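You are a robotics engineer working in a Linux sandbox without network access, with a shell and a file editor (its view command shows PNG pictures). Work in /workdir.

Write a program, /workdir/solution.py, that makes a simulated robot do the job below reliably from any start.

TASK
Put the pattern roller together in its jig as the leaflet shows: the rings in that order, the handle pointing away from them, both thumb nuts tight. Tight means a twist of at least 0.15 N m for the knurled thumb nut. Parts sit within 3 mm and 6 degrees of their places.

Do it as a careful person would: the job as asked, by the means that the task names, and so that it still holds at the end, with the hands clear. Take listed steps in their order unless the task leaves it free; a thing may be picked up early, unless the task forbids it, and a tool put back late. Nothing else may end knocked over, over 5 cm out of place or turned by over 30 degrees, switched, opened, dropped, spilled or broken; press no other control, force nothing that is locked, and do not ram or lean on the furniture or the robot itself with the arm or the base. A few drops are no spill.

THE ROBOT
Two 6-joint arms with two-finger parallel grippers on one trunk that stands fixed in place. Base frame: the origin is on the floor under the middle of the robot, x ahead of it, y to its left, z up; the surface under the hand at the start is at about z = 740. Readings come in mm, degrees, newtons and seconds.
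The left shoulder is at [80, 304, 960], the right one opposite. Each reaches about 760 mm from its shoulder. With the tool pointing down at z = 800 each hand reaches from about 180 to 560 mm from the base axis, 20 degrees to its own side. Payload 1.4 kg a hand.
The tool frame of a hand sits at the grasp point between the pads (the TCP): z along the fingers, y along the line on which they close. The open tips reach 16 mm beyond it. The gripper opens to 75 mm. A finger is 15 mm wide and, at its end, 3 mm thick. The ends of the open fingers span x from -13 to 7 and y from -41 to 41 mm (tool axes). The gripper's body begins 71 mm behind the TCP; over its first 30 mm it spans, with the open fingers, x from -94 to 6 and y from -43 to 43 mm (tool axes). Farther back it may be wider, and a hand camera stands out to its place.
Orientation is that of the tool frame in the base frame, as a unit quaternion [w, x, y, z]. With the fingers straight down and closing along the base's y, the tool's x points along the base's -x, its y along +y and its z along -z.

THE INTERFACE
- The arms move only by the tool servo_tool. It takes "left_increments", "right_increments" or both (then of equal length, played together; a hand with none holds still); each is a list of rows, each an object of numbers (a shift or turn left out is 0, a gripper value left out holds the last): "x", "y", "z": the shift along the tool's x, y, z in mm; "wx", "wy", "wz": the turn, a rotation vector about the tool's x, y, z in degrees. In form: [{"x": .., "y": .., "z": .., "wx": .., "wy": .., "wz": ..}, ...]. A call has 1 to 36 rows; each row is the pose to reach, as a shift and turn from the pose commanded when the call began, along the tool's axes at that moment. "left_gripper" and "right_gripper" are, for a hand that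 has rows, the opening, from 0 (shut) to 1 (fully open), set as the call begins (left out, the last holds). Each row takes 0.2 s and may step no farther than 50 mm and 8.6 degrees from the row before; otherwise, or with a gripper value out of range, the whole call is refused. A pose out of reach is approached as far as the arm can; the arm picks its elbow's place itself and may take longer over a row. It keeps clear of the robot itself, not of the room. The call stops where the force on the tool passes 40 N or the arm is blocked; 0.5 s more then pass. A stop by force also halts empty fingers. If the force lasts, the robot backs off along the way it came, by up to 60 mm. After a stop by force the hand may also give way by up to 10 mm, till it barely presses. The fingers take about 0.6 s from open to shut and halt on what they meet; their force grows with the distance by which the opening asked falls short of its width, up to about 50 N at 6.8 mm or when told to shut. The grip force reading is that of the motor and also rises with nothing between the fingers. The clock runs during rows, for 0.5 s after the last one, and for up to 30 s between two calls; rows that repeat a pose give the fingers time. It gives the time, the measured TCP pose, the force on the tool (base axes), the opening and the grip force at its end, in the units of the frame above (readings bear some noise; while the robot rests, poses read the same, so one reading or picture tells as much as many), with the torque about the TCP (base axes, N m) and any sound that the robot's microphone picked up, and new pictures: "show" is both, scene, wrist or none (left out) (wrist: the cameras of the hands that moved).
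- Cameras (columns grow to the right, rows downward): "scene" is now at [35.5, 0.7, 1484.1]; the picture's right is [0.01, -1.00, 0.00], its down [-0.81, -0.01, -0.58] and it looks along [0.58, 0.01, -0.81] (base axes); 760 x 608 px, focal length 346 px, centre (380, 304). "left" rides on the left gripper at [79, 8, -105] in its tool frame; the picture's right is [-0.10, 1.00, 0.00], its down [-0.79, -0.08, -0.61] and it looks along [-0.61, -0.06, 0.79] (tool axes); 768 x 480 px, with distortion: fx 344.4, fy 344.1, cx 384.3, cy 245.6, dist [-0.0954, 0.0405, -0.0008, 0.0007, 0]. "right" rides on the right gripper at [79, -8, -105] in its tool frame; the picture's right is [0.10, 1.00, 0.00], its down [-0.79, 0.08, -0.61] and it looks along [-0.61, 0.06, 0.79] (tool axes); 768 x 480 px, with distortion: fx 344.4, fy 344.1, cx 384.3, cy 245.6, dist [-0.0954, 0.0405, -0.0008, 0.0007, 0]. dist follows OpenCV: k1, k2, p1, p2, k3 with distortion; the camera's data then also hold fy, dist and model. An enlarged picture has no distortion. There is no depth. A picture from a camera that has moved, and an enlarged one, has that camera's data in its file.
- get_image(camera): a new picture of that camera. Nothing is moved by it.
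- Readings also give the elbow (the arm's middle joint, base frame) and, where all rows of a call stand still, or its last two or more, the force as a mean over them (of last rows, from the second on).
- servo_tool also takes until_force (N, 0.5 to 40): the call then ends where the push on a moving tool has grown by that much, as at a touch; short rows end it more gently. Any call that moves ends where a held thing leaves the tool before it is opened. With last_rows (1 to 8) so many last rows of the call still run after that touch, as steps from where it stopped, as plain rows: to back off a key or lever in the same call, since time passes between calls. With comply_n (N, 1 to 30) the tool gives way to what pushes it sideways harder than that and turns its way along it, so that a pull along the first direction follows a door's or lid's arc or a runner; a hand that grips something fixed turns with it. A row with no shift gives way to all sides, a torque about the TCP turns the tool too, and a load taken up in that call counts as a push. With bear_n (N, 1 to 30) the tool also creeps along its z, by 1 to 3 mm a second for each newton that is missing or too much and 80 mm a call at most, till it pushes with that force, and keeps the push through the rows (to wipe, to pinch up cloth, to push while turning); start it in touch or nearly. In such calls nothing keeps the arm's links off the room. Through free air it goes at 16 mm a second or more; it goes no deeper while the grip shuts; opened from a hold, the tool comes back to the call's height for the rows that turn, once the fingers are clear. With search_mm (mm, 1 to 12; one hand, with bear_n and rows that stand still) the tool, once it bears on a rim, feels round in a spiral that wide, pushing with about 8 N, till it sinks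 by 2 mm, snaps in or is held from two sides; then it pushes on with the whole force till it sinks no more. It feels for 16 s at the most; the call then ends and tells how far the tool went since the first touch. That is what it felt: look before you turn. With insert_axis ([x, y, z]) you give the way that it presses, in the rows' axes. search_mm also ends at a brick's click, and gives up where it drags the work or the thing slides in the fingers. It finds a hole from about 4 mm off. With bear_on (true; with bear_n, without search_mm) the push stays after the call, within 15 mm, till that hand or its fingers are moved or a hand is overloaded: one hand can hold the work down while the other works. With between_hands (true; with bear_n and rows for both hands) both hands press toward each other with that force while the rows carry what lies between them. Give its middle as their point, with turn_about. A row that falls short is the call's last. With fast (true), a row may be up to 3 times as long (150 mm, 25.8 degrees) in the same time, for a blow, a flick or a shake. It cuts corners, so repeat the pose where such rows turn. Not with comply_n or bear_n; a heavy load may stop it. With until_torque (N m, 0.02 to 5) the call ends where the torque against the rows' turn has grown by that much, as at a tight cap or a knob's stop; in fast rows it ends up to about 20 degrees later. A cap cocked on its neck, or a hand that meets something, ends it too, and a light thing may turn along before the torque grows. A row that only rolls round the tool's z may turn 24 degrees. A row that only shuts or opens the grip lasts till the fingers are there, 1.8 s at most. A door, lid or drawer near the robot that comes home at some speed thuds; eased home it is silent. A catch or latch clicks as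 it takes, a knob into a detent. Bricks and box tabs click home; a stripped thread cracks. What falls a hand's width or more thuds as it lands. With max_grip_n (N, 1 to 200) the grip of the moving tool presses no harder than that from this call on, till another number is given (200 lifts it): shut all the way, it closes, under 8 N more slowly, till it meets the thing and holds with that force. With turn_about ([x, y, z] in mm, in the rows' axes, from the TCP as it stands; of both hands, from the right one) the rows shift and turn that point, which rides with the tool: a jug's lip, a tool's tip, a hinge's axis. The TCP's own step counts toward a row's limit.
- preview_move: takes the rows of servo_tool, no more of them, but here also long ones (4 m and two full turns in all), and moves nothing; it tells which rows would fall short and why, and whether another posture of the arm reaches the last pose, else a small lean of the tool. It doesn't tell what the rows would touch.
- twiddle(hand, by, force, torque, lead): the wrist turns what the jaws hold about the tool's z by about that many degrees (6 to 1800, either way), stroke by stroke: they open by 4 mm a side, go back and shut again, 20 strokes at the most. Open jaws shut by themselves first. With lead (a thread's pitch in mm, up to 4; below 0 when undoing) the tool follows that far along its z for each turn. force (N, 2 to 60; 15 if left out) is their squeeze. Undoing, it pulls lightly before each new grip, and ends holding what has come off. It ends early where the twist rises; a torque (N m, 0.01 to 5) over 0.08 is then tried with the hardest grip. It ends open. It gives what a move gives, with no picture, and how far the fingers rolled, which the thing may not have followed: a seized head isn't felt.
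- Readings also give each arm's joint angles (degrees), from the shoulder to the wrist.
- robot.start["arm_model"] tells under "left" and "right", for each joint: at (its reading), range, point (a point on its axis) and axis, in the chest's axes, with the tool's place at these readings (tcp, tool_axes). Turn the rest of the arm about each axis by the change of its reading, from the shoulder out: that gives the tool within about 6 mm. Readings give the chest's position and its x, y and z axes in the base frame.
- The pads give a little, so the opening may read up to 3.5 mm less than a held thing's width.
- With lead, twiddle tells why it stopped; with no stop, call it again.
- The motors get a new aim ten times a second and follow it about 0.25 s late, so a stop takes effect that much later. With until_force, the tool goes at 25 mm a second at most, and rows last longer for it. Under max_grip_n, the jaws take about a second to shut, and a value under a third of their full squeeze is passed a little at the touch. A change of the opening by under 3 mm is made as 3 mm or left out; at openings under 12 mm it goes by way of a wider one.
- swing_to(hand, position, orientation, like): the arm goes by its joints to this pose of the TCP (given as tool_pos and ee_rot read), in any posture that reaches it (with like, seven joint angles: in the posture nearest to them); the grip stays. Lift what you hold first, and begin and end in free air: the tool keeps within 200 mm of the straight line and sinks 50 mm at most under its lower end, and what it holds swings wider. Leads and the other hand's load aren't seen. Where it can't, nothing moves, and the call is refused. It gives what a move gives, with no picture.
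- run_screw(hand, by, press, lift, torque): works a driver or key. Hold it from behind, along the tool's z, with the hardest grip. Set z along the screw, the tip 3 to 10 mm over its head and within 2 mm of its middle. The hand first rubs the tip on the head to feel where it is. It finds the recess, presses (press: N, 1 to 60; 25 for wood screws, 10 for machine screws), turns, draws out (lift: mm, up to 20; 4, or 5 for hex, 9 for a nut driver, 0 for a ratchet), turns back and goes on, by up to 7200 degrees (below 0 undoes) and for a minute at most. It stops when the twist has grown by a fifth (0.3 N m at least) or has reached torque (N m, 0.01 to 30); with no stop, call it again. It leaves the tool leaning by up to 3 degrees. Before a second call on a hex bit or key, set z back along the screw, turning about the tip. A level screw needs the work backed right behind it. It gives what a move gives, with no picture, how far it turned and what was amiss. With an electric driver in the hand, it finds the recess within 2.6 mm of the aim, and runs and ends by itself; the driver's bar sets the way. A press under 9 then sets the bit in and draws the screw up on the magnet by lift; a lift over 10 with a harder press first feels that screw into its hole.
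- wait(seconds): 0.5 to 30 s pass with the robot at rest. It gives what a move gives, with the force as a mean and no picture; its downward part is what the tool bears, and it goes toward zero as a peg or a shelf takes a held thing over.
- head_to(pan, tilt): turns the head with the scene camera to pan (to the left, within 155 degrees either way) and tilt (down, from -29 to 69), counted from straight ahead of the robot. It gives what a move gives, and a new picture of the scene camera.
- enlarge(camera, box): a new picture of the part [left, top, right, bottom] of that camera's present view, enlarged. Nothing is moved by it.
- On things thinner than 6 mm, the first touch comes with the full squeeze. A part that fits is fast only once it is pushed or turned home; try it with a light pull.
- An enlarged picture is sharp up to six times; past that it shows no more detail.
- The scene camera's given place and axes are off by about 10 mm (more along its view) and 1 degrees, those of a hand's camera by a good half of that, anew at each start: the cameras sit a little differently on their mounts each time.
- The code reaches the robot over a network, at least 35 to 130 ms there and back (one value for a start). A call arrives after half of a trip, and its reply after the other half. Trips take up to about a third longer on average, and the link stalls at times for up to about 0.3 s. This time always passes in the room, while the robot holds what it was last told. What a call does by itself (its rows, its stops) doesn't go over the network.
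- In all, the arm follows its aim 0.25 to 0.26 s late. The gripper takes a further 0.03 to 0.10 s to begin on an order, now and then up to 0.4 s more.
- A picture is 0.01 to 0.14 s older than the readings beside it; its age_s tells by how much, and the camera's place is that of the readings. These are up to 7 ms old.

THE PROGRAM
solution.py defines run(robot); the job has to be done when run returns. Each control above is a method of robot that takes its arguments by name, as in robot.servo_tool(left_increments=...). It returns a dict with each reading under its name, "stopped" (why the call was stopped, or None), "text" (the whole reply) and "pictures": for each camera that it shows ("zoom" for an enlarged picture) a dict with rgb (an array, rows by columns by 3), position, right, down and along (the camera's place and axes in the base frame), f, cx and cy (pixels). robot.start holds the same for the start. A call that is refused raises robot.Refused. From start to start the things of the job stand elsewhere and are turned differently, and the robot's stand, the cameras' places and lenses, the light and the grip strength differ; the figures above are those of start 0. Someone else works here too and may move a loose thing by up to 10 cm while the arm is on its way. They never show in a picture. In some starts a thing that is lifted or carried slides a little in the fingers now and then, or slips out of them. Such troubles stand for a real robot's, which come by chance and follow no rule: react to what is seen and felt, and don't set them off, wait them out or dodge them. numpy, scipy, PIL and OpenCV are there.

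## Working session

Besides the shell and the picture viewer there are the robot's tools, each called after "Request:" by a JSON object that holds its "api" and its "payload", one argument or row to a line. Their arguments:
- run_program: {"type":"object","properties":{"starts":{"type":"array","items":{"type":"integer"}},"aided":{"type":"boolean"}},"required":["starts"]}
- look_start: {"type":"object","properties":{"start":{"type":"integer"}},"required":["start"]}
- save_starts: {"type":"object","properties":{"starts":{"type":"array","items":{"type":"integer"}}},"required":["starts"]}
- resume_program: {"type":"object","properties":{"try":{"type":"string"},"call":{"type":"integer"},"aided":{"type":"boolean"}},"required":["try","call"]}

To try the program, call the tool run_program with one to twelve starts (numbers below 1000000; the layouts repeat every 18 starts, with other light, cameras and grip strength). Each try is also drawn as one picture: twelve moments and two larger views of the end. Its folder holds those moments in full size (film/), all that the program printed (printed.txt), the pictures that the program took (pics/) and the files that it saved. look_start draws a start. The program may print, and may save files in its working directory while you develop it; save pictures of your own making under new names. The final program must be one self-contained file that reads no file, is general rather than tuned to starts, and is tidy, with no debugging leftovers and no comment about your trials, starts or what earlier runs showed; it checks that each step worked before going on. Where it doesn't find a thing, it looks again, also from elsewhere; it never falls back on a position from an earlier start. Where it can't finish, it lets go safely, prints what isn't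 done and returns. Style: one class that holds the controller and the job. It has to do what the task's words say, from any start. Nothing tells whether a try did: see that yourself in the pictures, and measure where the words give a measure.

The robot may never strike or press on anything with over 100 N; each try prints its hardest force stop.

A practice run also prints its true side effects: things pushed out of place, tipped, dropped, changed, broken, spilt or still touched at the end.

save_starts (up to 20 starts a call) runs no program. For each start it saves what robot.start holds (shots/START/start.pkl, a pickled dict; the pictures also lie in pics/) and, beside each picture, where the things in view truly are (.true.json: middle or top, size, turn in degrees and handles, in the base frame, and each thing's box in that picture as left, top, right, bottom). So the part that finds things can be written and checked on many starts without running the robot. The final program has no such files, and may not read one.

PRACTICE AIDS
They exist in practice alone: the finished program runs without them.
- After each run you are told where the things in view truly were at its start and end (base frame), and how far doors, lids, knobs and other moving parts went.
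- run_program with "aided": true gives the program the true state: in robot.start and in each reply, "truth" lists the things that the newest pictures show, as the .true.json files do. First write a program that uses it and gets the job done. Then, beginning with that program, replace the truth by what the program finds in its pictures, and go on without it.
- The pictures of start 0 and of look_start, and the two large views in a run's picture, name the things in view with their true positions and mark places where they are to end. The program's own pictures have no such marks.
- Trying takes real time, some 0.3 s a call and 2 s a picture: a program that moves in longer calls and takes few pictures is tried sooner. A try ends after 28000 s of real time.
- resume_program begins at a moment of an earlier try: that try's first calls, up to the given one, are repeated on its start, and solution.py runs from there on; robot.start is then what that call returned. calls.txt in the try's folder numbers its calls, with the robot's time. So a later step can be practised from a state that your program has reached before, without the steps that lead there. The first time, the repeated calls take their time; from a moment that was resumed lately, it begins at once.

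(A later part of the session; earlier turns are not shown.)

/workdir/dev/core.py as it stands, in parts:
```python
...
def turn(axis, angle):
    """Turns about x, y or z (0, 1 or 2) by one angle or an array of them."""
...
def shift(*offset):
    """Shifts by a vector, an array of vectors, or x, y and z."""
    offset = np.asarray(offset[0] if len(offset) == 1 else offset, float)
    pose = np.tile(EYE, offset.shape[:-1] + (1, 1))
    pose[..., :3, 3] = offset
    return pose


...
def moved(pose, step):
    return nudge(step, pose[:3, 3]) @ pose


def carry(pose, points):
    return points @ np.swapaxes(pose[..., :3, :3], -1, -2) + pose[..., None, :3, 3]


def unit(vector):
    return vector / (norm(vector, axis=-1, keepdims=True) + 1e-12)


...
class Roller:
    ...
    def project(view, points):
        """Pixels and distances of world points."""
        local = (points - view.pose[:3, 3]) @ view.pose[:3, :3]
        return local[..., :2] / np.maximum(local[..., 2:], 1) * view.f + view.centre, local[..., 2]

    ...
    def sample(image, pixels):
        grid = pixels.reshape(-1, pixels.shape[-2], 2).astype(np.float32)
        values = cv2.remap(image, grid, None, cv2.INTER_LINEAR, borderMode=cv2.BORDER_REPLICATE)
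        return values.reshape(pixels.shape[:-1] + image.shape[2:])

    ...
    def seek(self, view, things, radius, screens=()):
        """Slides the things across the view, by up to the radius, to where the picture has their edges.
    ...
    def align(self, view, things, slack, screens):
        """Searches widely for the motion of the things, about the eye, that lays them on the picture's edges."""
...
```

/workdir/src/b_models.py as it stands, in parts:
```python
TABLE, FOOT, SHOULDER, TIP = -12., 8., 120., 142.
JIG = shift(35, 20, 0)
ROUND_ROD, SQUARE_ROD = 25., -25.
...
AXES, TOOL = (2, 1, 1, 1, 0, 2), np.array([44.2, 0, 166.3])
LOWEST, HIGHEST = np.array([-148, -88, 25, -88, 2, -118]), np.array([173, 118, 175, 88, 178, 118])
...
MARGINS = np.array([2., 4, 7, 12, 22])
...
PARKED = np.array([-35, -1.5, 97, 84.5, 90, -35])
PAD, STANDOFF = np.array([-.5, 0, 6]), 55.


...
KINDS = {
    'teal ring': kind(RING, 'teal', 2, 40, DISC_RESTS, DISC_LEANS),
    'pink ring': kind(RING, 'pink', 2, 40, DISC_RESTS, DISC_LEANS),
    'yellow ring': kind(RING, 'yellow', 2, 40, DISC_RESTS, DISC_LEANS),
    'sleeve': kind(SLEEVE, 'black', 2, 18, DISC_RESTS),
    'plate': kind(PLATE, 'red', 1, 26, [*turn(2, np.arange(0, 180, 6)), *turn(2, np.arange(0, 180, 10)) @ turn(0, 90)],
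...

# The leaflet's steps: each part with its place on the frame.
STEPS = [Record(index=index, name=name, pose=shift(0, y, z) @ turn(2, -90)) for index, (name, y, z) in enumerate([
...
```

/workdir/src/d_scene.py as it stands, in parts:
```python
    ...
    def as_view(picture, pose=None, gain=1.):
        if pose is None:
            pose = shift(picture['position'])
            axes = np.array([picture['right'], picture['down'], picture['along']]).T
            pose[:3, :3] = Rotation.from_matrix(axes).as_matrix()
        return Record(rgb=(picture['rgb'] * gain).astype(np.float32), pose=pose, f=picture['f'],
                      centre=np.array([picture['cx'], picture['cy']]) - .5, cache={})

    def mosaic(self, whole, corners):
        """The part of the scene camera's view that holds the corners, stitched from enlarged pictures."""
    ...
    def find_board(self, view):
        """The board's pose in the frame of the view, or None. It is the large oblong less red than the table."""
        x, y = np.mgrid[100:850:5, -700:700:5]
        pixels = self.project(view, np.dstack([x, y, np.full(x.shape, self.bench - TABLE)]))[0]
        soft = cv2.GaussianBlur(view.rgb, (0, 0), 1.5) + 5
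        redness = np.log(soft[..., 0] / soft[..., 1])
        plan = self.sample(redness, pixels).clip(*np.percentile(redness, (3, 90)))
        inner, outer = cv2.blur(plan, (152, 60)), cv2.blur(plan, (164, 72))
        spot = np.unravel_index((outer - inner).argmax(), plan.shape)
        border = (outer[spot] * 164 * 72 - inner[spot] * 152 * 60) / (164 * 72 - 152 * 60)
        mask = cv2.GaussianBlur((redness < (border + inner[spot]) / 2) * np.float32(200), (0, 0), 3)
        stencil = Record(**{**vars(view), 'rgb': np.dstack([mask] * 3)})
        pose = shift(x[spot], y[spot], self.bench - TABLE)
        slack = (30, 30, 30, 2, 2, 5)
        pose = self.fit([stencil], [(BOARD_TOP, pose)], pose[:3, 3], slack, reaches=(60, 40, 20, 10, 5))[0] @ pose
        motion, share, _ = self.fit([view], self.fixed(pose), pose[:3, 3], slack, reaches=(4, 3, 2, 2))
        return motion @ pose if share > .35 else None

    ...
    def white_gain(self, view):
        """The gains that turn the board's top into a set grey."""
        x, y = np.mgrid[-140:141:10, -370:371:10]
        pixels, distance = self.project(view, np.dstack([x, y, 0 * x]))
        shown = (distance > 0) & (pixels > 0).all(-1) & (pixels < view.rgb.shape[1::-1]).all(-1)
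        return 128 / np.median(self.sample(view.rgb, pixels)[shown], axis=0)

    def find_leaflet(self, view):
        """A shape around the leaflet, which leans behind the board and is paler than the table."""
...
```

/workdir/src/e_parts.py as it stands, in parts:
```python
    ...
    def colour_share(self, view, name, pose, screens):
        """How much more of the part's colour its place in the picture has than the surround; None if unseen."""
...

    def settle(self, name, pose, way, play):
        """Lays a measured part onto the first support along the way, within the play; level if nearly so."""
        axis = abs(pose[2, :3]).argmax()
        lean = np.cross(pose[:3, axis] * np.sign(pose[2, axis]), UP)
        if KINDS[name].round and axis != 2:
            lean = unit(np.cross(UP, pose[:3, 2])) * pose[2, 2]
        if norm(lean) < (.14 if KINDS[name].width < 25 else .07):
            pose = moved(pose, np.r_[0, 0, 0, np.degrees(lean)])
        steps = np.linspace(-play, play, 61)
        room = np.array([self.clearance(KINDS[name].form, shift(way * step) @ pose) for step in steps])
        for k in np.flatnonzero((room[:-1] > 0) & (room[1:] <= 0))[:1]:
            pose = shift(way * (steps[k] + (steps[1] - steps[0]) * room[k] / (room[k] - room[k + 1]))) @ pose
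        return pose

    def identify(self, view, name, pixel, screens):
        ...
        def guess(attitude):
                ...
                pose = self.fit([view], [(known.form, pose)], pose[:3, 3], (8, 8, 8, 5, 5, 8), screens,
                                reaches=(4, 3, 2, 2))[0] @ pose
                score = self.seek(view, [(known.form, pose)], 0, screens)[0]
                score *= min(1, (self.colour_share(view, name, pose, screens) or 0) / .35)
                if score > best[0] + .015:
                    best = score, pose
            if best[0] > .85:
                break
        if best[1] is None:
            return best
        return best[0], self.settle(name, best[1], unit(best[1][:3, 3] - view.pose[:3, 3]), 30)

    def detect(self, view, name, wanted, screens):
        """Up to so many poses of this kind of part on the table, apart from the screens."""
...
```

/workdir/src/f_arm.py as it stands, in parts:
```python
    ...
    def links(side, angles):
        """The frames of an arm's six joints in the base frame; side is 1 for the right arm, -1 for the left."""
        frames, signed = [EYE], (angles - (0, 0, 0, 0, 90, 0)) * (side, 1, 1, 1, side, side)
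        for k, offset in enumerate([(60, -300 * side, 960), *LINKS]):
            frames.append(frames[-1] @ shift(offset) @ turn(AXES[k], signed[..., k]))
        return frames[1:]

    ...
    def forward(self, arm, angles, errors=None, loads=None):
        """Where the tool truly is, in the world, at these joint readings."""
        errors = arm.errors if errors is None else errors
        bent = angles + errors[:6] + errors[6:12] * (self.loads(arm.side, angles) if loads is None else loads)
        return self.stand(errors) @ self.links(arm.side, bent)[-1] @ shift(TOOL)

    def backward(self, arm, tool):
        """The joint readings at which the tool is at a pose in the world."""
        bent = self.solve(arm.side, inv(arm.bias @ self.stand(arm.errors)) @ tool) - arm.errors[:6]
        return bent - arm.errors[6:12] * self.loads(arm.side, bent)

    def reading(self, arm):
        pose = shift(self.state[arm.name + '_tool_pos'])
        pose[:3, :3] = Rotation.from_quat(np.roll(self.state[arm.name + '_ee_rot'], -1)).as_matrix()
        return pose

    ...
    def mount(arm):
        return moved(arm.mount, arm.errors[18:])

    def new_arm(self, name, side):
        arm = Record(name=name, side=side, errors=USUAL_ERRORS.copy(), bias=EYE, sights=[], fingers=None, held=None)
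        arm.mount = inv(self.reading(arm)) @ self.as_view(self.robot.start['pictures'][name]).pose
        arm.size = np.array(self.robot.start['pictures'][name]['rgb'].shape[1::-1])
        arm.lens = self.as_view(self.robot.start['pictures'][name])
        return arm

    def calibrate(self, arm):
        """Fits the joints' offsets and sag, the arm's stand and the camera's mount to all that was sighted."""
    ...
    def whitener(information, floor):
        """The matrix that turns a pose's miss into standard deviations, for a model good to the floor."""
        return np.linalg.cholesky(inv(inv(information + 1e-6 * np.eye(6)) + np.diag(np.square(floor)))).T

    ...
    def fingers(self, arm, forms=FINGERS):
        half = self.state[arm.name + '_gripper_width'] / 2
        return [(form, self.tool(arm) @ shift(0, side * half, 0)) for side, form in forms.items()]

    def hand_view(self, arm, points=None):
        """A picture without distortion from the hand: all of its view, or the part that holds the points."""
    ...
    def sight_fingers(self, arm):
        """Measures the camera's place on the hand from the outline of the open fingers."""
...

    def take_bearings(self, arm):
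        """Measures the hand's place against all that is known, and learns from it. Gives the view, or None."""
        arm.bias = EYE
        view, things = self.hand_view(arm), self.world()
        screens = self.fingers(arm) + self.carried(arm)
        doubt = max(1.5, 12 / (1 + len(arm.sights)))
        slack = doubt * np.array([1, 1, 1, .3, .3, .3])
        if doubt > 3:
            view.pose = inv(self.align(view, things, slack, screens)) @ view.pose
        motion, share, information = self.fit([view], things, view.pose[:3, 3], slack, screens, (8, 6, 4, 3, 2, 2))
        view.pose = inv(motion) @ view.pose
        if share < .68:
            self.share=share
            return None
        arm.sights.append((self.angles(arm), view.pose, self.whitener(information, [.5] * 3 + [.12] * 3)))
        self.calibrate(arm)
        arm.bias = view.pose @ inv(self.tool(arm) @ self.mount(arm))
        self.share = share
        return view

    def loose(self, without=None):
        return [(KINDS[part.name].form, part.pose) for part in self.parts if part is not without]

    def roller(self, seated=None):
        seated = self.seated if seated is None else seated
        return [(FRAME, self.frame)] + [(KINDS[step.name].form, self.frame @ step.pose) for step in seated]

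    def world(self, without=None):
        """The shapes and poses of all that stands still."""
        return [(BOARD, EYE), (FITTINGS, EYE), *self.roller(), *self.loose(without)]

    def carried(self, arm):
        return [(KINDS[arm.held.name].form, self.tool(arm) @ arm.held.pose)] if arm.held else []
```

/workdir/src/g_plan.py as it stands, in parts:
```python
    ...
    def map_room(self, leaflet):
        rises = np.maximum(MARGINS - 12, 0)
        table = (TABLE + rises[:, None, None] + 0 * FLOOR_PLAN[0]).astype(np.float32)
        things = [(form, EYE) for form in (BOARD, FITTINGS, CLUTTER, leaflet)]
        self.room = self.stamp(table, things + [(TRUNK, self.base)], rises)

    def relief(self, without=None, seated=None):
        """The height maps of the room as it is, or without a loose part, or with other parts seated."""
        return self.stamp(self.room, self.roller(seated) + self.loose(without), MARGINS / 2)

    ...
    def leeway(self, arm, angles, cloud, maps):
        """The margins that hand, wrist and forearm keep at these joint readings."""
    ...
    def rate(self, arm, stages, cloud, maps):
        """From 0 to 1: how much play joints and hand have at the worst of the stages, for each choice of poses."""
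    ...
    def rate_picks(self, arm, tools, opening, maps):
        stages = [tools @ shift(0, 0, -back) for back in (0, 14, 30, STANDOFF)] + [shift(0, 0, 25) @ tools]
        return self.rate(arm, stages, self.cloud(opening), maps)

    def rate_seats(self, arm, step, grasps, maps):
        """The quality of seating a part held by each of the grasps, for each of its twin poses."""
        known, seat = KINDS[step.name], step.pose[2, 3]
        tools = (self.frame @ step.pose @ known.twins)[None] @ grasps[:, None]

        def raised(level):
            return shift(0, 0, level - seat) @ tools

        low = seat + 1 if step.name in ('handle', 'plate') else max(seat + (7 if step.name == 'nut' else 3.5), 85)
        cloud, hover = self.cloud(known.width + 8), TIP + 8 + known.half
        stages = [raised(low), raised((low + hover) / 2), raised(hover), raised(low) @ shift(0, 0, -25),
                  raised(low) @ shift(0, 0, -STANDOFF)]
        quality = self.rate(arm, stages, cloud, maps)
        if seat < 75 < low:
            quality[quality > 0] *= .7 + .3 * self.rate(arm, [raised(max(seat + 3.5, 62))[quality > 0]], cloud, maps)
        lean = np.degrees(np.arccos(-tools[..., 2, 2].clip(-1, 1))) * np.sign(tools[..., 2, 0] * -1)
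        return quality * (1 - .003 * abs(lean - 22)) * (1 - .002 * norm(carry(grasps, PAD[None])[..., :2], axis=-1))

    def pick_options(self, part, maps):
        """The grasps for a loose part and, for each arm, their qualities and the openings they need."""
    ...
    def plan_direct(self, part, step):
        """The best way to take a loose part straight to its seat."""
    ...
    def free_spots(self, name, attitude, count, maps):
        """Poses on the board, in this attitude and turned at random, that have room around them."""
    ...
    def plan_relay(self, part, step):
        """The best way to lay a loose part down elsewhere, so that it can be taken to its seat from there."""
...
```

View /workdir/pics/m.png

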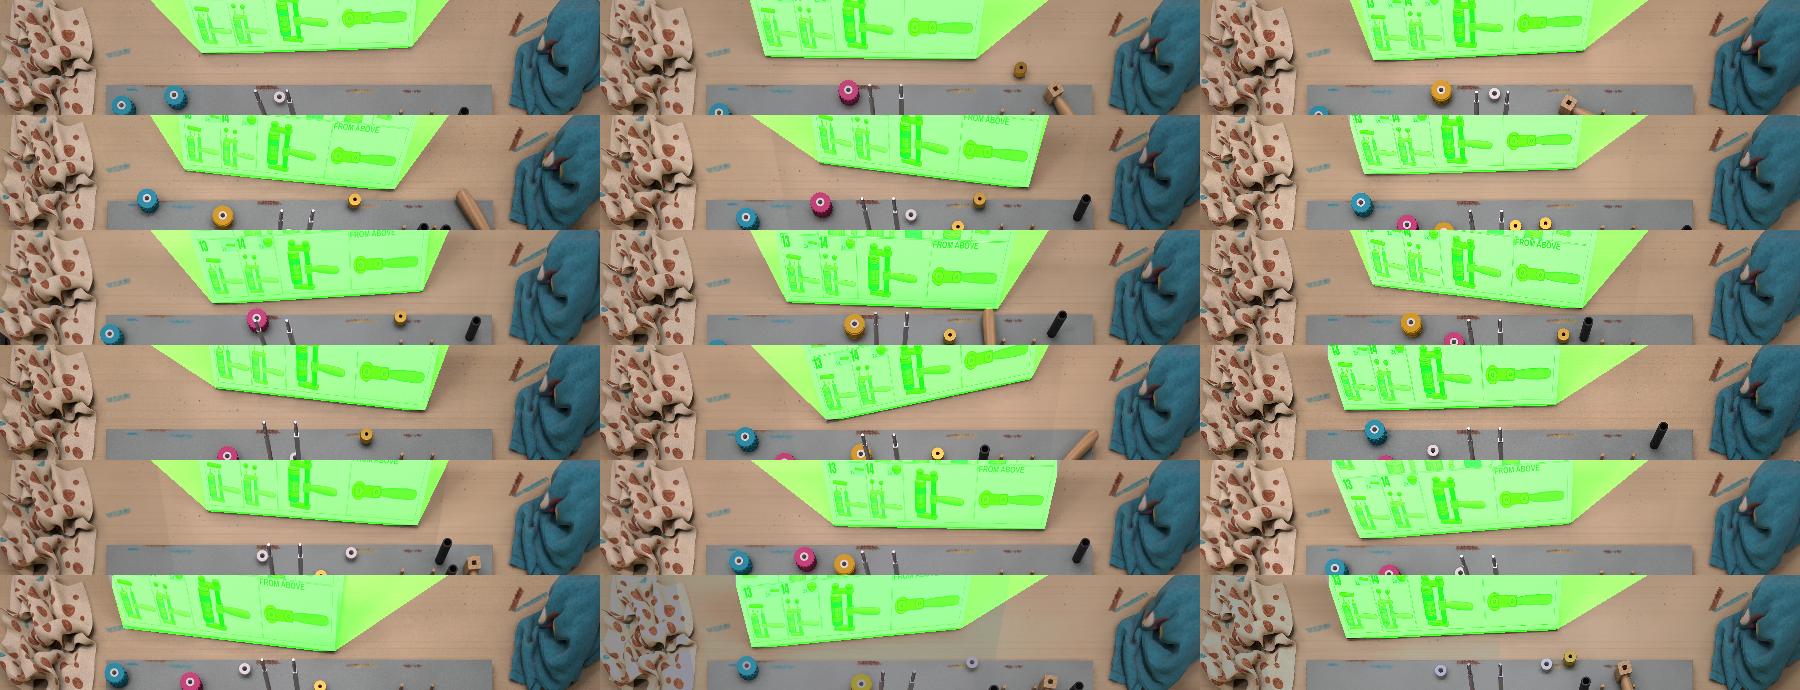

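```bash
cd /workdir; python - <<'E'
p='src/f_arm.py'; s=open(p).read()
a=s.index("    def take_bearings"); b=s.index("    def loose")
s=s[:a]+'''    def take_bearings(self, arm):
        """Measures the hand's place against all that is known, and learns from it. Tells whether it could."""
        arm.bias = EYE
        view, things = self.hand_view(arm), self.world()
        screens = self.fingers(arm) + self.carried(arm)
        slack = max(2, 12 / (1 + len(arm.sights))) * np.array([1, 1, 1, .3, .3, .3])
        believed, best = view.pose, (0.,)
        for widening in (0, 1, 2) if arm.sights else (1, 1, 1.5):
            view.pose = believed
            if widening:
                view.pose = inv(self.align(view, things, widening * slack, screens)) @ believed
            motion, share, information = self.fit([view], things, view.pose[:3, 3], slack, screens, (8, 6, 4, 3, 2, 2))
            if share > best[0] + .03:
                best = share, inv(motion) @ view.pose, information
            if share > .82:
                break
        if best[0] < .68:
            return False
        arm.sights.append((self.angles(arm), best[1], self.whitener(best[2], [.5] * 3 + [.12] * 3)))
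        self.calibrate(arm)
        arm.bias = best[1] @ inv(self.tool(arm) @ self.mount(arm))
        return True

'''+s[b:]
open(p,'w').write(s)

p='src/d_scene.py'; s=open(p).read()
s=s.replace("self.bench - TABLE","BOARD_HEIGHT")
open(p,'w').write(s)
p='src/b_models.py'; s=open(p).read()
s=s.replace("TABLE, FOOT, SHOULDER, TIP = -12., 8., 120., 142.\n","\n\n# The work: heights above the board, and the parts' shapes. The board's own height is a first guess.\nBOARD_HEIGHT, TABLE, FOOT, SHOULDER, TIP = 752., -12., 8., 120., 142.\n")
s=s.replace("PAD, STANDOFF = np.array([-.5, 0, 6]), 55.\n","PAD, STANDOFF, GRIP_FORCE = np.array([-.5, 0, 6]), 55., 30.\n")
open(p,'w').write(s)

p='src/e_parts.py'; s=open(p).read()
s=s.replace('''        if best[1] is None:
            return best
        return best[0], self.settle(name, best[1], unit(best[1][:3, 3] - view.pose[:3, 3]), 30)
''','''        if best[1] is None:
            return best
        return best[0], self.settle(view, name, best[1], 30)
''')
s=s.replace('''    def settle(self, name, pose, way, play):
        """Lays a measured part onto the first support along the way, within the play; level if nearly so."""
        axis = abs(pose[2, :3]).argmax()
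''','''    def hole_on_top(self, view, pose):
        """Whether the top of the handle's head is dark in its middle."""
        across = np.cross(UP, pose[:3, 0])
        spots = np.array([[pose[:3, 3] + 12 * UP + size * (i * pose[:3, 0] + j * across)
                           for i in (-1, 1) for j in (-1, 1)] for size in (1.5, 7.5)])
        middle, rim = np.median(self.sample(view.rgb, self.project(view, spots)[0]).sum(-1), axis=1)
        return middle < .72 * rim

    def settle(self, view, name, pose, play):
        """Lays a measured part onto the first support along the line of sight, within the play; level if nearly so."""
        if name == 'handle' and self.hole_on_top(view, pose) != (abs(pose[2, 2]) > .7):
            pose = pose @ turn(0, 90)
        axis, way = abs(pose[2, :3]).argmax(), unit(pose[:3, 3] - view.pose[:3, 3])
''')
s=s.rstrip('\n')+'''

    def refine(self, view, name, guesses, screens):
        """The part's pose in a close view, found from the best of the guesses; None if it isn't there."""
        form = KINDS[name].form
        tries = [(*self.seek(view, [(form, pose)], 9, screens), pose) for pose in guesses]
        _, slide, pose = max(tries, key=lambda found: found[0])
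        pose = slide @ pose
        motion, share, _ = self.fit([view], [(form, pose)], pose[:3, 3], (4, 4, 4, 8, 8, 8), screens, (14, 10, 6, 4, 3, 2))
        return motion @ pose if share > .5 else None

    def find_on_rod(self, view, step, screens):
        """The pose of a step's part if the view shows it anywhere on its rod, else None."""
        known, seat = KINDS[step.name], self.frame @ step.pose
        rises = np.arange(0, (TIP if step.name in ('nut', 'plate') else SHOULDER) + known.half + 2 - seat[2, 3])
        tries = []
        for pose in shift(rises[:, None] * UP) @ seat:
            score, slide = self.seek(view, [(known.form, pose)], 1.2, screens)
            tries.append((score * min(1, (self.colour_share(view, step.name, slide @ pose, screens) or 0) / .3), pose))
        score, pose = max(tries, key=lambda found: found[0])
        return pose if score > .5 else None
'''
open(p,'w').write(s)

p='src/g_plan.py'; s=open(p).read()
s=s.replace("""        low = seat + 1 if step.name in ('handle', 'plate') else max(seat + (7 if step.name == 'nut' else 3.5), 85)
""","""        low = max(seat + step.drop, 0 if step.name == 'handle' else 85)
""")
s=s.replace("raised(max(seat + 3.5, 62))","raised(max(seat + step.drop, 62))")
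open(p,'w').write(s)
p='src/b_models.py'; s=open(p).read()
a=s.index("# The leaflet's steps")
s=s[:a]+'''# The leaflet's steps: each part with its place on the frame, and how far above that it may be let go.
STEPS = [Record(index=index, name=name, pose=shift(0, y, z) @ turn(2, -90),
                drop={'handle': 1., 'plate': 1., 'nut': 7.}.get(name, 3.5)) for index, (name, y, z) in enumerate([
    ('bush', ROUND_ROD, 12), ('sleeve', SQUARE_ROD, 30), ('teal ring', ROUND_ROD, 24), ('yellow ring', ROUND_ROD, 40),
    ('pink ring', ROUND_ROD, 56), ('handle', SQUARE_ROD, 64), ('pink ring', ROUND_ROD, 72), ('teal ring', ROUND_ROD, 88),
    ('yellow ring', ROUND_ROD, 104), ('bush', ROUND_ROD, 116), ('sleeve', SQUARE_ROD, 98), ('plate', 0, 124),
    ('nut', ROUND_ROD, 135), ('nut', SQUARE_ROD, 135)])]
FEELERS = [(0, 0), (0, 0), (-.8, 0), (.8, 0), (0, .8), (0, -.8), (-1.6, 0), (1.6, 0), (-1, 1), (1, -1), (-1, -1), (1, 1)]


'''
open(p,'w').write(s)
E
cat > src/h_move.py <<'E'

    # ---------------------------------------------------------------- moving

    def rows(self, arm, angles):
        steps = gap(EYE, inv(self.reading(arm)) @ self.links(arm.side, angles)[-1] @ shift(TOOL))
        return [dict(zip(('x', 'y', 'z', 'wx', 'wy', 'wz'), map(float, step))) for step in steps]

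    def servo(self, arm, rows, **options):
        """Plays the rows. Any stop but a wanted one is a setback."""
        self.state = self.robot.servo_tool(**{arm.name + '_increments': rows}, **options)
        if arm.held and self.width(arm) < KINDS[arm.held.name].width / 2:
            arm.held = None
            raise RuntimeError('it slipped out of the fingers')
        if self.state['stopped'] and not any(name.startswith('until') for name in options):
            raise RuntimeError(self.state['stopped'])

    def width(self, arm):
        return self.state[arm.name + '_gripper_width']

    def grip(self, arm, opening, force=GRIP_FORCE):
        self.servo(arm, [{}], max_grip_n=force, **{arm.name + '_gripper': min(1., float(opening) / 75)})

    def strides(self, arm, path):
        """The lengths and turns of the tool's steps along a path of joint readings."""
        tools = self.links(arm.side, path)[-1] @ shift(TOOL)
        return norm(gap(tools[:-1], tools[1:]).reshape(-1, 2, 3), axis=2).T

    def densify(self, arm, corners):
        legs = [corners[0][None]]
        for one, two in zip(corners, corners[1:]):
            length, angle = self.strides(arm, np.linspace(one, two, 6)).sum(1)
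            legs.append(np.linspace(one, two, int(max(length / 8, angle / 2.5)) + 2)[1:])
        return np.vstack(legs)

    def follow(self, arm, path, pace, **options):
        """Leads the arm along a path of joint readings, by at most the pace (mm) in a row."""
        length, angle = self.strides(arm, path)
        clock = np.r_[0, np.cumsum(np.maximum(length / pace, angle / 6.5) + 1e-6)]
        ticks = np.linspace(0, clock[-1], int(clock[-1]) + 2)[1:]
        angles = np.array([np.interp(ticks, clock, joint) for joint in path.T]).T
        for piece in np.array_split(angles, len(angles) // 22 + 1):
            self.servo(arm, self.rows(arm, np.vstack([piece, piece[-1]])), **options)

    def joint_path(self, arm, tools):
        """The joint readings that lead from where the hand is through poses of the tool."""
        path = self.backward(arm, np.array([self.tool(arm), *tools]))
        return path - path[0] + self.angles(arm)

    def line(self, arm, tool):
        start = self.tool(arm)
        return self.joint_path(arm, [moved(start, gap(start, tool) * share) for share in np.linspace(0, 1, 13)[1:]])

    def glide(self, arm, tool, pace=10.):
        self.follow(arm, self.line(arm, tool), pace)

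    def miss(self, arm, tool):
        return norm(gap(self.tool(arm), tool) * (1, 1, 1, .4, .4, .4))

    def reach(self, arm, tool, tolerance=1., pace=10.):
        """Glides to a pose and makes up for what the soft joints fall short by."""
        for _ in range(4):
            if self.miss(arm, tool) > tolerance:
                self.glide(arm, tool, pace)
            if self.miss(arm, tool) > 9:
                break
        if self.miss(arm, tool) > tolerance + 2.5:
            self.shun(arm, tool)

    def shun(self, arm, tool):
        self.shunned.append((arm.name, tool))
        raise RuntimeError(f"the {arm.name} hand can't get to its place")

    def travel(self, arm, goal):
        """Takes the arm to joint readings by the route that keeps clearest of everything."""
        maps, cloud = self.relief(), self.cloud(self.width(arm), arm.held)
        ends = np.array([self.angles(arm), goal])
        tools, routes = arm.bias @ self.forward(arm, ends), []
        for trial, level in enumerate([0, 110, 170, 200, 240, 290, *self.dice.uniform(150, 300, 30)]):
            rises = np.maximum(level - tools[:, 2, 3], 0)[:, None]
            vias = ends + self.backward(arm, shift(rises * UP) @ tools) - self.backward(arm, tools)
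            vias += self.dice.normal(0, 8, vias.shape) * (trial > 5)
            vias = np.where(rises > 0, vias.clip(LOWEST + 4, HIGHEST - 4), ends)
            path = self.densify(arm, [ends[0], *vias, goal])
            kept = self.leeway(arm, path, cloud, maps)
            routes.append((np.interp(kept, (0, *MARGINS), (300, 40, 20, 10, 3, 1)).sum(), path, kept))
            if trial >= 5 and min(routes, key=lambda route: route[0])[2][3:].all():
                break
        _, path, kept = min(routes, key=lambda route: route[0])
        roomy = np.convolve(np.pad(kept, 3, 'edge'), np.ones(6) / 6, 'valid')[1:-1]
        self.follow(arm, path, np.interp(roomy, (4, 22), (8, 36)))

    def go_to(self, arm, tool):
        """Parks the other arm and takes this one to a pose."""
        for other in self.arms:
            if other is not arm:
                self.park(other)
        self.travel(arm, self.backward(arm, tool))
        self.reach(arm, tool, 3.)

    def park(self, arm):
        if abs(self.angles(arm) - PARKED).max() > 6:
            self.travel(arm, PARKED)
E
cat > src/i_look.py <<'E'

    # ---------------------------------------------------------------- looking around

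    def scene_view(self, pan, tilt):
        self.state = self.robot.head_to(pan=pan, tilt=tilt)
        corners = np.array([(x, y, BOARD_HEIGHT) for x in (200, 780) for y in (-560, 600)])
        return self.mosaic(self.as_view(self.state['pictures']['scene']), corners)

    def survey(self, step=None):
        """Parks the arms and finds the board and the loose parts with the scene camera, also a step's on its rod."""
        for arm in self.arms:
            self.park(arm)
        for pan, tilt in (0, 55), (10, 48), (-10, 62):
            view = self.scene_view(pan, tilt)
            board = self.find_board(view)
            if board is not None:
                break
        else:
            raise RuntimeError('the board is not to be seen')
        view.pose = inv(board) @ view.pose
        view.rgb *= self.white_gain(view)
        if step is None:
            self.base = inv(board)
            self.map_room(self.find_leaflet(view))
        screens, earlier, self.parts = self.world()[1:len(self.seated) + 3], self.parts, []
        threaded = step and self.find_on_rod(view, step, screens)
        if threaded is not None:
            self.parts.append(Record(name=step.name, pose=threaded))
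        for name in KINDS:
            for _, pose in self.detect(view, name, self.missing(name), screens + self.loose()):
                self.parts.append(Record(name=name, pose=pose))
        for part in earlier:
            if self.missing(part.name) and self.colour_share(view, part.name, part.pose, screens + self.loose()) is None:
                self.parts.append(part)

    def missing(self, name):
        return KINDS[name].count - sum(thing.name == name for thing in self.parts + self.seated)

    def viewpoints(self, arm, target):
        """Joint readings, well above the work, from which the hand's camera sees the target."""
        x, y, z, heading, lean = self.dice.uniform((-170, -330, 195, -130, -25), (60, 330, 225, 130, 35), (1500, 5)).T
        tools = shift(np.c_[x, y, z]) @ turn(2, heading) @ turn(1, 180 - lean)
        seen = (inv(tools @ self.mount(arm)) @ (*target, 1))[:, :3]
        tools = tools[(abs(seen[:, 0]) < .6 * seen[:, 2]) & (abs(seen[:, 1] / seen[:, 2] + .25) < .25)]
        quality = self.rate(arm, [tools], self.cloud(75), self.relief())
        return self.backward(arm, tools[quality >= min(.9, quality.max(initial=0))])

    def learn_arm(self, arm):
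        """Looks at the jig from postures far apart, to learn where the hand truly is."""
        postures, tried = self.viewpoints(arm, JIG[:3, 3] + 40 * UP), []
        self.grip(arm, 75)
        while len(arm.sights) < 4:
            if len(tried) == 10 or not len(postures):
                raise RuntimeError(f"the {arm.name} hand can't take its bearings")
            apart = norm(postures[:, None] - (tried or postures.mean(0)[None]), axis=2).min(1)
            tried.append(postures[apart.argmax() if tried else apart.argmin()])
            self.travel(arm, tried[-1])
            if not arm.fingers:
                self.sight_fingers(arm)
            if arm.fingers:
                self.take_bearings(arm)
        self.park(arm)

    def search(self, name):
        """Looks for a part that the scene camera doesn't show, with the hands' cameras."""
        for x, y in (100, 20), (100, 130), (100, -110), (0, 260), (0, -260), (-100, 0), (130, 340), (130, -340):
            arm = self.arms[y < 50]
            postures = self.viewpoints(arm, (x, y, 0))
            if not len(postures):
                continue
            self.go_to(arm, arm.bias @ self.forward(arm, postures[abs(postures[:, 5]).argmax()]))
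            self.take_bearings(arm)
            view = self.hand_view(arm)
            view.rgb *= self.white_gain(view)
            for _, pose in self.detect(view, name, 1, self.world()[1:] + self.fingers(arm)):
                self.parts.append(Record(name=name, pose=pose))
                return
        raise RuntimeError('it is nowhere to be seen')

    def close_view(self, arm, name, pose, *more):
        corners = carry(pose, KINDS[name].form.corners)
        return self.hand_view(arm, np.vstack([corners - 6, corners + 6, *more]))

    def inspect(self, arm, part):
        """Measures a loose part from close by."""
        view = self.close_view(arm, part.name, part.pose)
        pose = self.refine(view, part.name, [part.pose], self.world(part)[1:] + self.fingers(arm))
        if pose is None:
            raise RuntimeError('it is not where it was')
        part.pose = self.settle(view, part.name, pose, 4)

    def check_hold(self, arm, view=None):
        """Measures how the part sits in the fingers."""
        name, tool = arm.held.name, self.tool(arm)
        view = view or self.close_view(arm, name, tool @ arm.held.pose)
        screens = self.fingers(arm) + self.roller()
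        for twists in [0], range(-60, 61, 10):
            guesses = tool @ shift(PAD) @ turn(1, twists) @ shift(-PAD) @ arm.held.pose
            pose = self.refine(view, name, guesses, screens)
            if pose is not None:
                arm.held.pose = inv(tool) @ pose
                return
        raise RuntimeError("it doesn't sit in the fingers as it should")

    def check_aim(self, arm):
        """Measures the rods and the held part in one close picture."""
        rods = carry(self.frame, np.array([(0, y, z) for y in (-33, 33) for z in (105, TIP + 3)]))
        view = self.close_view(arm, arm.held.name, self.tool(arm) @ arm.held.pose, rods)
        things = self.roller([step for step in self.seated if step.name == 'plate'])
        screens = self.fingers(arm) + self.carried(arm) + self.roller([s for s in self.seated if s.name != 'plate'])[1:]
        slide = self.seek(view, things, 4, screens)[1]
        motion, share, _ = self.fit([view], [(form, slide @ pose) for form, pose in things], rods[1::2].mean(0),
                                    (1.5, 1.5, 1.5, .3, .3, .3), screens, (8, 5, 3, 2, 2))
        if share > .45:
            back = inv(motion @ slide)
            arm.bias, view.pose = back @ arm.bias, back @ view.pose
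        self.check_hold(arm, view)
E
cat > src/j_work.py <<'E'

    # ---------------------------------------------------------------- handling the parts

    def pick(self, plan):
        arm, part = plan.arm, plan.part
        self.grip(arm, plan.opening)
        planned = part.pose
        self.go_to(arm, planned @ plan.grasp @ shift(0, 0, -STANDOFF))
        self.take_bearings(arm)
        self.inspect(arm, part)
        if norm(gap(planned, part.pose) * (1, 1, 1, .6, .6, .6)) > 7:
            return False
        tool = part.pose @ plan.grasp
        preview = self.robot.preview_move(**{arm.name + '_increments': self.rows(arm, self.line(arm, tool))})
        if 'fall short' in preview['text']:
            self.shunned.append((arm.name, tool))
            return False
        self.reach(arm, tool @ shift(0, 0, -16), 1.5)
        self.inspect(arm, part)
        self.reach(arm, part.pose @ plan.grasp, .8, 5.)
        self.grip(arm, 0)
        if abs(self.width(arm) - KINDS[part.name].width + 1.5) > 4:
            self.release(arm, plan.opening)
            raise RuntimeError('the fingers missed it')
        hold = inv(self.tool(arm)) @ part.pose
        hold[1, 3] += inv(plan.grasp)[1, 3] - hold[1, 3]
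        arm.held, self.parts = Record(name=part.name, pose=hold), [other for other in self.parts if other is not part]
        self.lift(arm)
        self.check_hold(arm)
        return True

    def on_rod(self, pose):
        """Whether a part's hole is over one of the rods."""
        return min(norm((inv(self.frame) @ pose)[:2, 3] - (0, y)) for y in (ROUND_ROD, 0, SQUARE_ROD)) < 5

    def lift(self, arm):
        pose = self.tool(arm) @ arm.held.pose
        rise = TIP + 8 + KINDS[arm.held.name].half - pose[2, 3] if self.on_rod(pose) else 25
        self.glide(arm, shift(0, 0, rise) @ self.tool(arm), 6.)

    def release(self, arm, opening):
        """Opens the fingers and draws them back. Gives the part that they held."""
        part = arm.held and Record(name=arm.held.name, pose=self.tool(arm) @ arm.held.pose)
        arm.held = None
        self.parts += [part] if part else []
        self.grip(arm, opening)
        self.glide(arm, self.tool(arm) @ shift(0, 0, -STANDOFF))
        return part

    def lay_down(self, arm, spots):
        """Lays the held part on the best of the spots."""
        opening = KINDS[arm.held.name].width + 10
        quality = self.rate_picks(arm, spots @ inv(arm.held.pose), opening, self.relief())
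        if not quality.any():
            raise RuntimeError('there is no place to lay it down')
        spot = spots[quality.argmax()]
        self.go_to(arm, shift(0, 0, 25) @ spot @ inv(arm.held.pose))
        self.take_bearings(arm)
        self.reach(arm, shift(0, 0, .5) @ spot @ inv(arm.held.pose), 1.5, 5.)
        self.inspect(arm, self.release(arm, opening))

    def relay(self, plan):
        if self.pick(plan):
            self.lay_down(plan.arm, plan.spot @ shift(0, 0, 0)[None])

    def fetch(self, step):
        """Takes up a part for the step, first laying it elsewhere if it can't go to its seat from where it is."""
        for _ in range(8):
            if not any(part.name == step.name for part in self.parts):
                self.search(step.name)
            parts = [part for part in self.parts if part.name == step.name]
            parts = [part for part in parts if self.on_rod(part.pose)] or parts
            plan = max((self.plan_direct(part, step) for part in parts), key=lambda plan: plan.quality)
            if plan.quality < .2:
                detour = max((self.plan_relay(part, step) for part in parts), key=lambda plan: plan.quality)
                if detour.quality > 1.5 * plan.quality:
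                    self.relay(detour)
                    continue
            if not plan.quality:
                raise RuntimeError('no hand can take it to its seat')
            if self.pick(plan):
                return plan.arm
        raise RuntimeError('it could not be taken up')

    def thread(self, arm, step):
        """Leads the held part over its rod, feeling for the hole at the stud's tip and shoulder, and lets go."""
        known, maps = KINDS[step.name], self.relief()
        quality = self.rate_seats(arm, step, inv(arm.held.pose)[None], maps)[0]
        if not quality.any():
            raise RuntimeError("it can't be seated as it is held")
        seat = self.frame @ step.pose @ known.twins[quality.argmax()]
        lowest = seat[2, 3] - known.half + step.drop

        def holding(underside, aside=(0, 0)):
            return shift(*aside, underside + known.half - seat[2, 3]) @ seat @ inv(arm.held.pose)

        def height():
            return (self.tool(arm) @ arm.held.pose)[2, 3] - known.half

        self.go_to(arm, holding(TIP + 12))
        self.take_bearings(arm)
        self.check_aim(arm)
        for rim in (TIP, SHOULDER) if lowest < SHOULDER else (TIP,):
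            for aside in FEELERS:
                for _ in range(3):
                    self.reach(arm, holding(rim + 2.5, aside), .5, 5.)
                    self.check_aim(arm)
                    if self.miss(arm, holding(rim + 2.5, aside)) < .9:
                        break
                self.glide(arm, holding(rim - 4.5, aside), 1.5)
                self.check_aim(arm)
                if height() < rim - 2:
                    break
            else:
                raise RuntimeError("it won't go over the rod")
        levels = np.arange(height(), lowest, -1.)
        clear = [self.rate(arm, [tools, tools @ shift(0, 0, -25), tools @ shift(0, 0, -STANDOFF)],
                           self.cloud(known.width + 8), maps) for tools in [np.array([holding(level) for level in [*levels, lowest]])]][0]
        usable = np.flatnonzero(np.minimum.accumulate(clear) >= min(.5, .8 * clear[0]))
        self.glide(arm, holding([*levels, lowest][usable[-1]]), 6.)
        part = self.release(arm, known.width + 8)
        self.check_seat(arm, part, step)

    def check_seat(self, arm, part, step):
        """Finds how far down its rod the part has gone."""
        seat = self.frame @ step.pose
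        view = self.close_view(arm, step.name, seat, carry(part.pose, KINDS[step.name].form.corners))
        view.rgb *= self.white_gain(self.hand_view(arm)) if False else 1
        pose = self.find_on_rod(view, step, self.world(part)[1:] + self.fingers(arm))
        if pose is None:
            raise RuntimeError('it is not to be seen on its rod')
        part.pose = pose
E
cat > src/y_main.py <<'E'

    # ---------------------------------------------------------------- the job

    def __init__(self, robot):
        self.robot, self.state, self.dice = robot, robot.start, np.random.default_rng(0)
        self.base, self.frame = shift(-480, 0, -BOARD_HEIGHT), JIG
        self.parts, self.seated, self.shunned = [], [], []
        self.arms = [self.new_arm('left', -1), self.new_arm('right', 1)]
        self.map_room()

    def prepare(self):
        self.survey()
        for arm in self.arms:
            self.learn_arm(arm)

    def clear_the_way(self):
        """Moves the parts away that the growing roller would shut in."""
        for name in KINDS:
            last = [step for step in STEPS if step.name == name][-1]
            for part in [part for part in self.parts if part.name == name and norm(part.pose[:2, 3] - JIG[:2, 3]) < 220]:
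                now, later = (max(quality.max() for _, quality, _ in self.pick_options(part, self.relief(part, seated))[1])
                              for seated in ([], STEPS[:last.index]))
                if later < min(.3, now - .1):
                    plan = self.plan_relay(part, last)
                    if plan.quality > later:
                        self.relay(plan)

    def arrived(self, step):
        """The loose part that has got to the step's seat, if any."""
        for part in self.parts:
            offset = part.pose[:3, 3] - (self.frame @ step.pose)[:3, 3]
            if part.name == step.name and norm(offset[:2]) < 3 and offset[2] < (9.5 if step.name == 'nut' else 2.5):
                return part

    def install(self, step):
        for _ in range(4):
            part = self.arrived(step)
            if part:
                if step.name == 'nut':
                    self.screw(part, step)
                self.parts = [other for other in self.parts if other is not part]
                self.seated.append(step)
                return
            self.thread(self.fetch(step), step)
        raise RuntimeError("it won't go home")

    def let_go(self):
        """Frees the hands: a part on its rod is left there, any other is laid on the board."""
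        for arm in self.arms:
            if arm.held:
                name, pose = arm.held.name, self.tool(arm) @ arm.held.pose
                if self.on_rod(pose) and pose[2, 3] - KINDS[name].half < TIP - 2:
                    self.release(arm, KINDS[name].width + 8)
                else:
                    attitudes = turn(0, [0, 90, 180, 270] if name == 'handle' else [0, 180])
                    self.lay_down(arm, np.vstack([self.free_spots(name, attitude, 300, self.relief()) for attitude in attitudes]))

    def persist(self, what, action, step=None):
        """Carries out an action, looking at everything anew after each setback. Tells whether it was done."""
        for attempt in range(7):
            try:
                if attempt:
                    self.let_go()
                    self.survey(step)
                action()
                return True
            except (RuntimeError, self.robot.Refused) as setback:
                print(f'{what}: {setback}')
        return False

    def build(self):
        if self.persist('Preparing', self.prepare):
            self.persist('Making room', self.clear_the_way, STEPS[0])
            for step in STEPS:
                if not self.persist(f'Step {step.index + 1}, {step.name}', lambda: self.install(step), step):
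                    break
        try:
            self.let_go()
            for arm in self.arms:
                self.park(arm)
        except (RuntimeError, self.robot.Refused) as setback:
            print(f'Clearing the hands: {setback}')
        left = [step.name for step in STEPS[len(self.seated):]]
        print('Not done: ' + ', '.join(left) if left else 'The roller is put together and both nuts are tight.')


def run(robot):
    Roller(robot).build()
E
cat runs/009_start8/calls.txt | head -20; ls runs/009_start8
```

```text
1 2.4 s servo_tool
2 3.5 s servo_tool
3 3.6 s get_image
4 3.6 s preview_move
5 3.7 s preview_move
6 3.8 s preview_move
7 3.8 s preview_move
8 3.9 s preview_move
9 3.9 s preview_move
10 5.1 s servo_tool
11 9.0 s servo_tool
12 10.6 s servo_tool
13 11.3 s servo_tool
14 11.3 s enlarge
15 12.9 s servo_tool
16 15.1 s servo_tool
17 16.2 s servo_tool
18 16.3 s enlarge
19 17.8 s servo_tool
20 20.0 s servo_tool
calls.txt
film
film.png
out.txt
pics
printed.txt
solution.py
```

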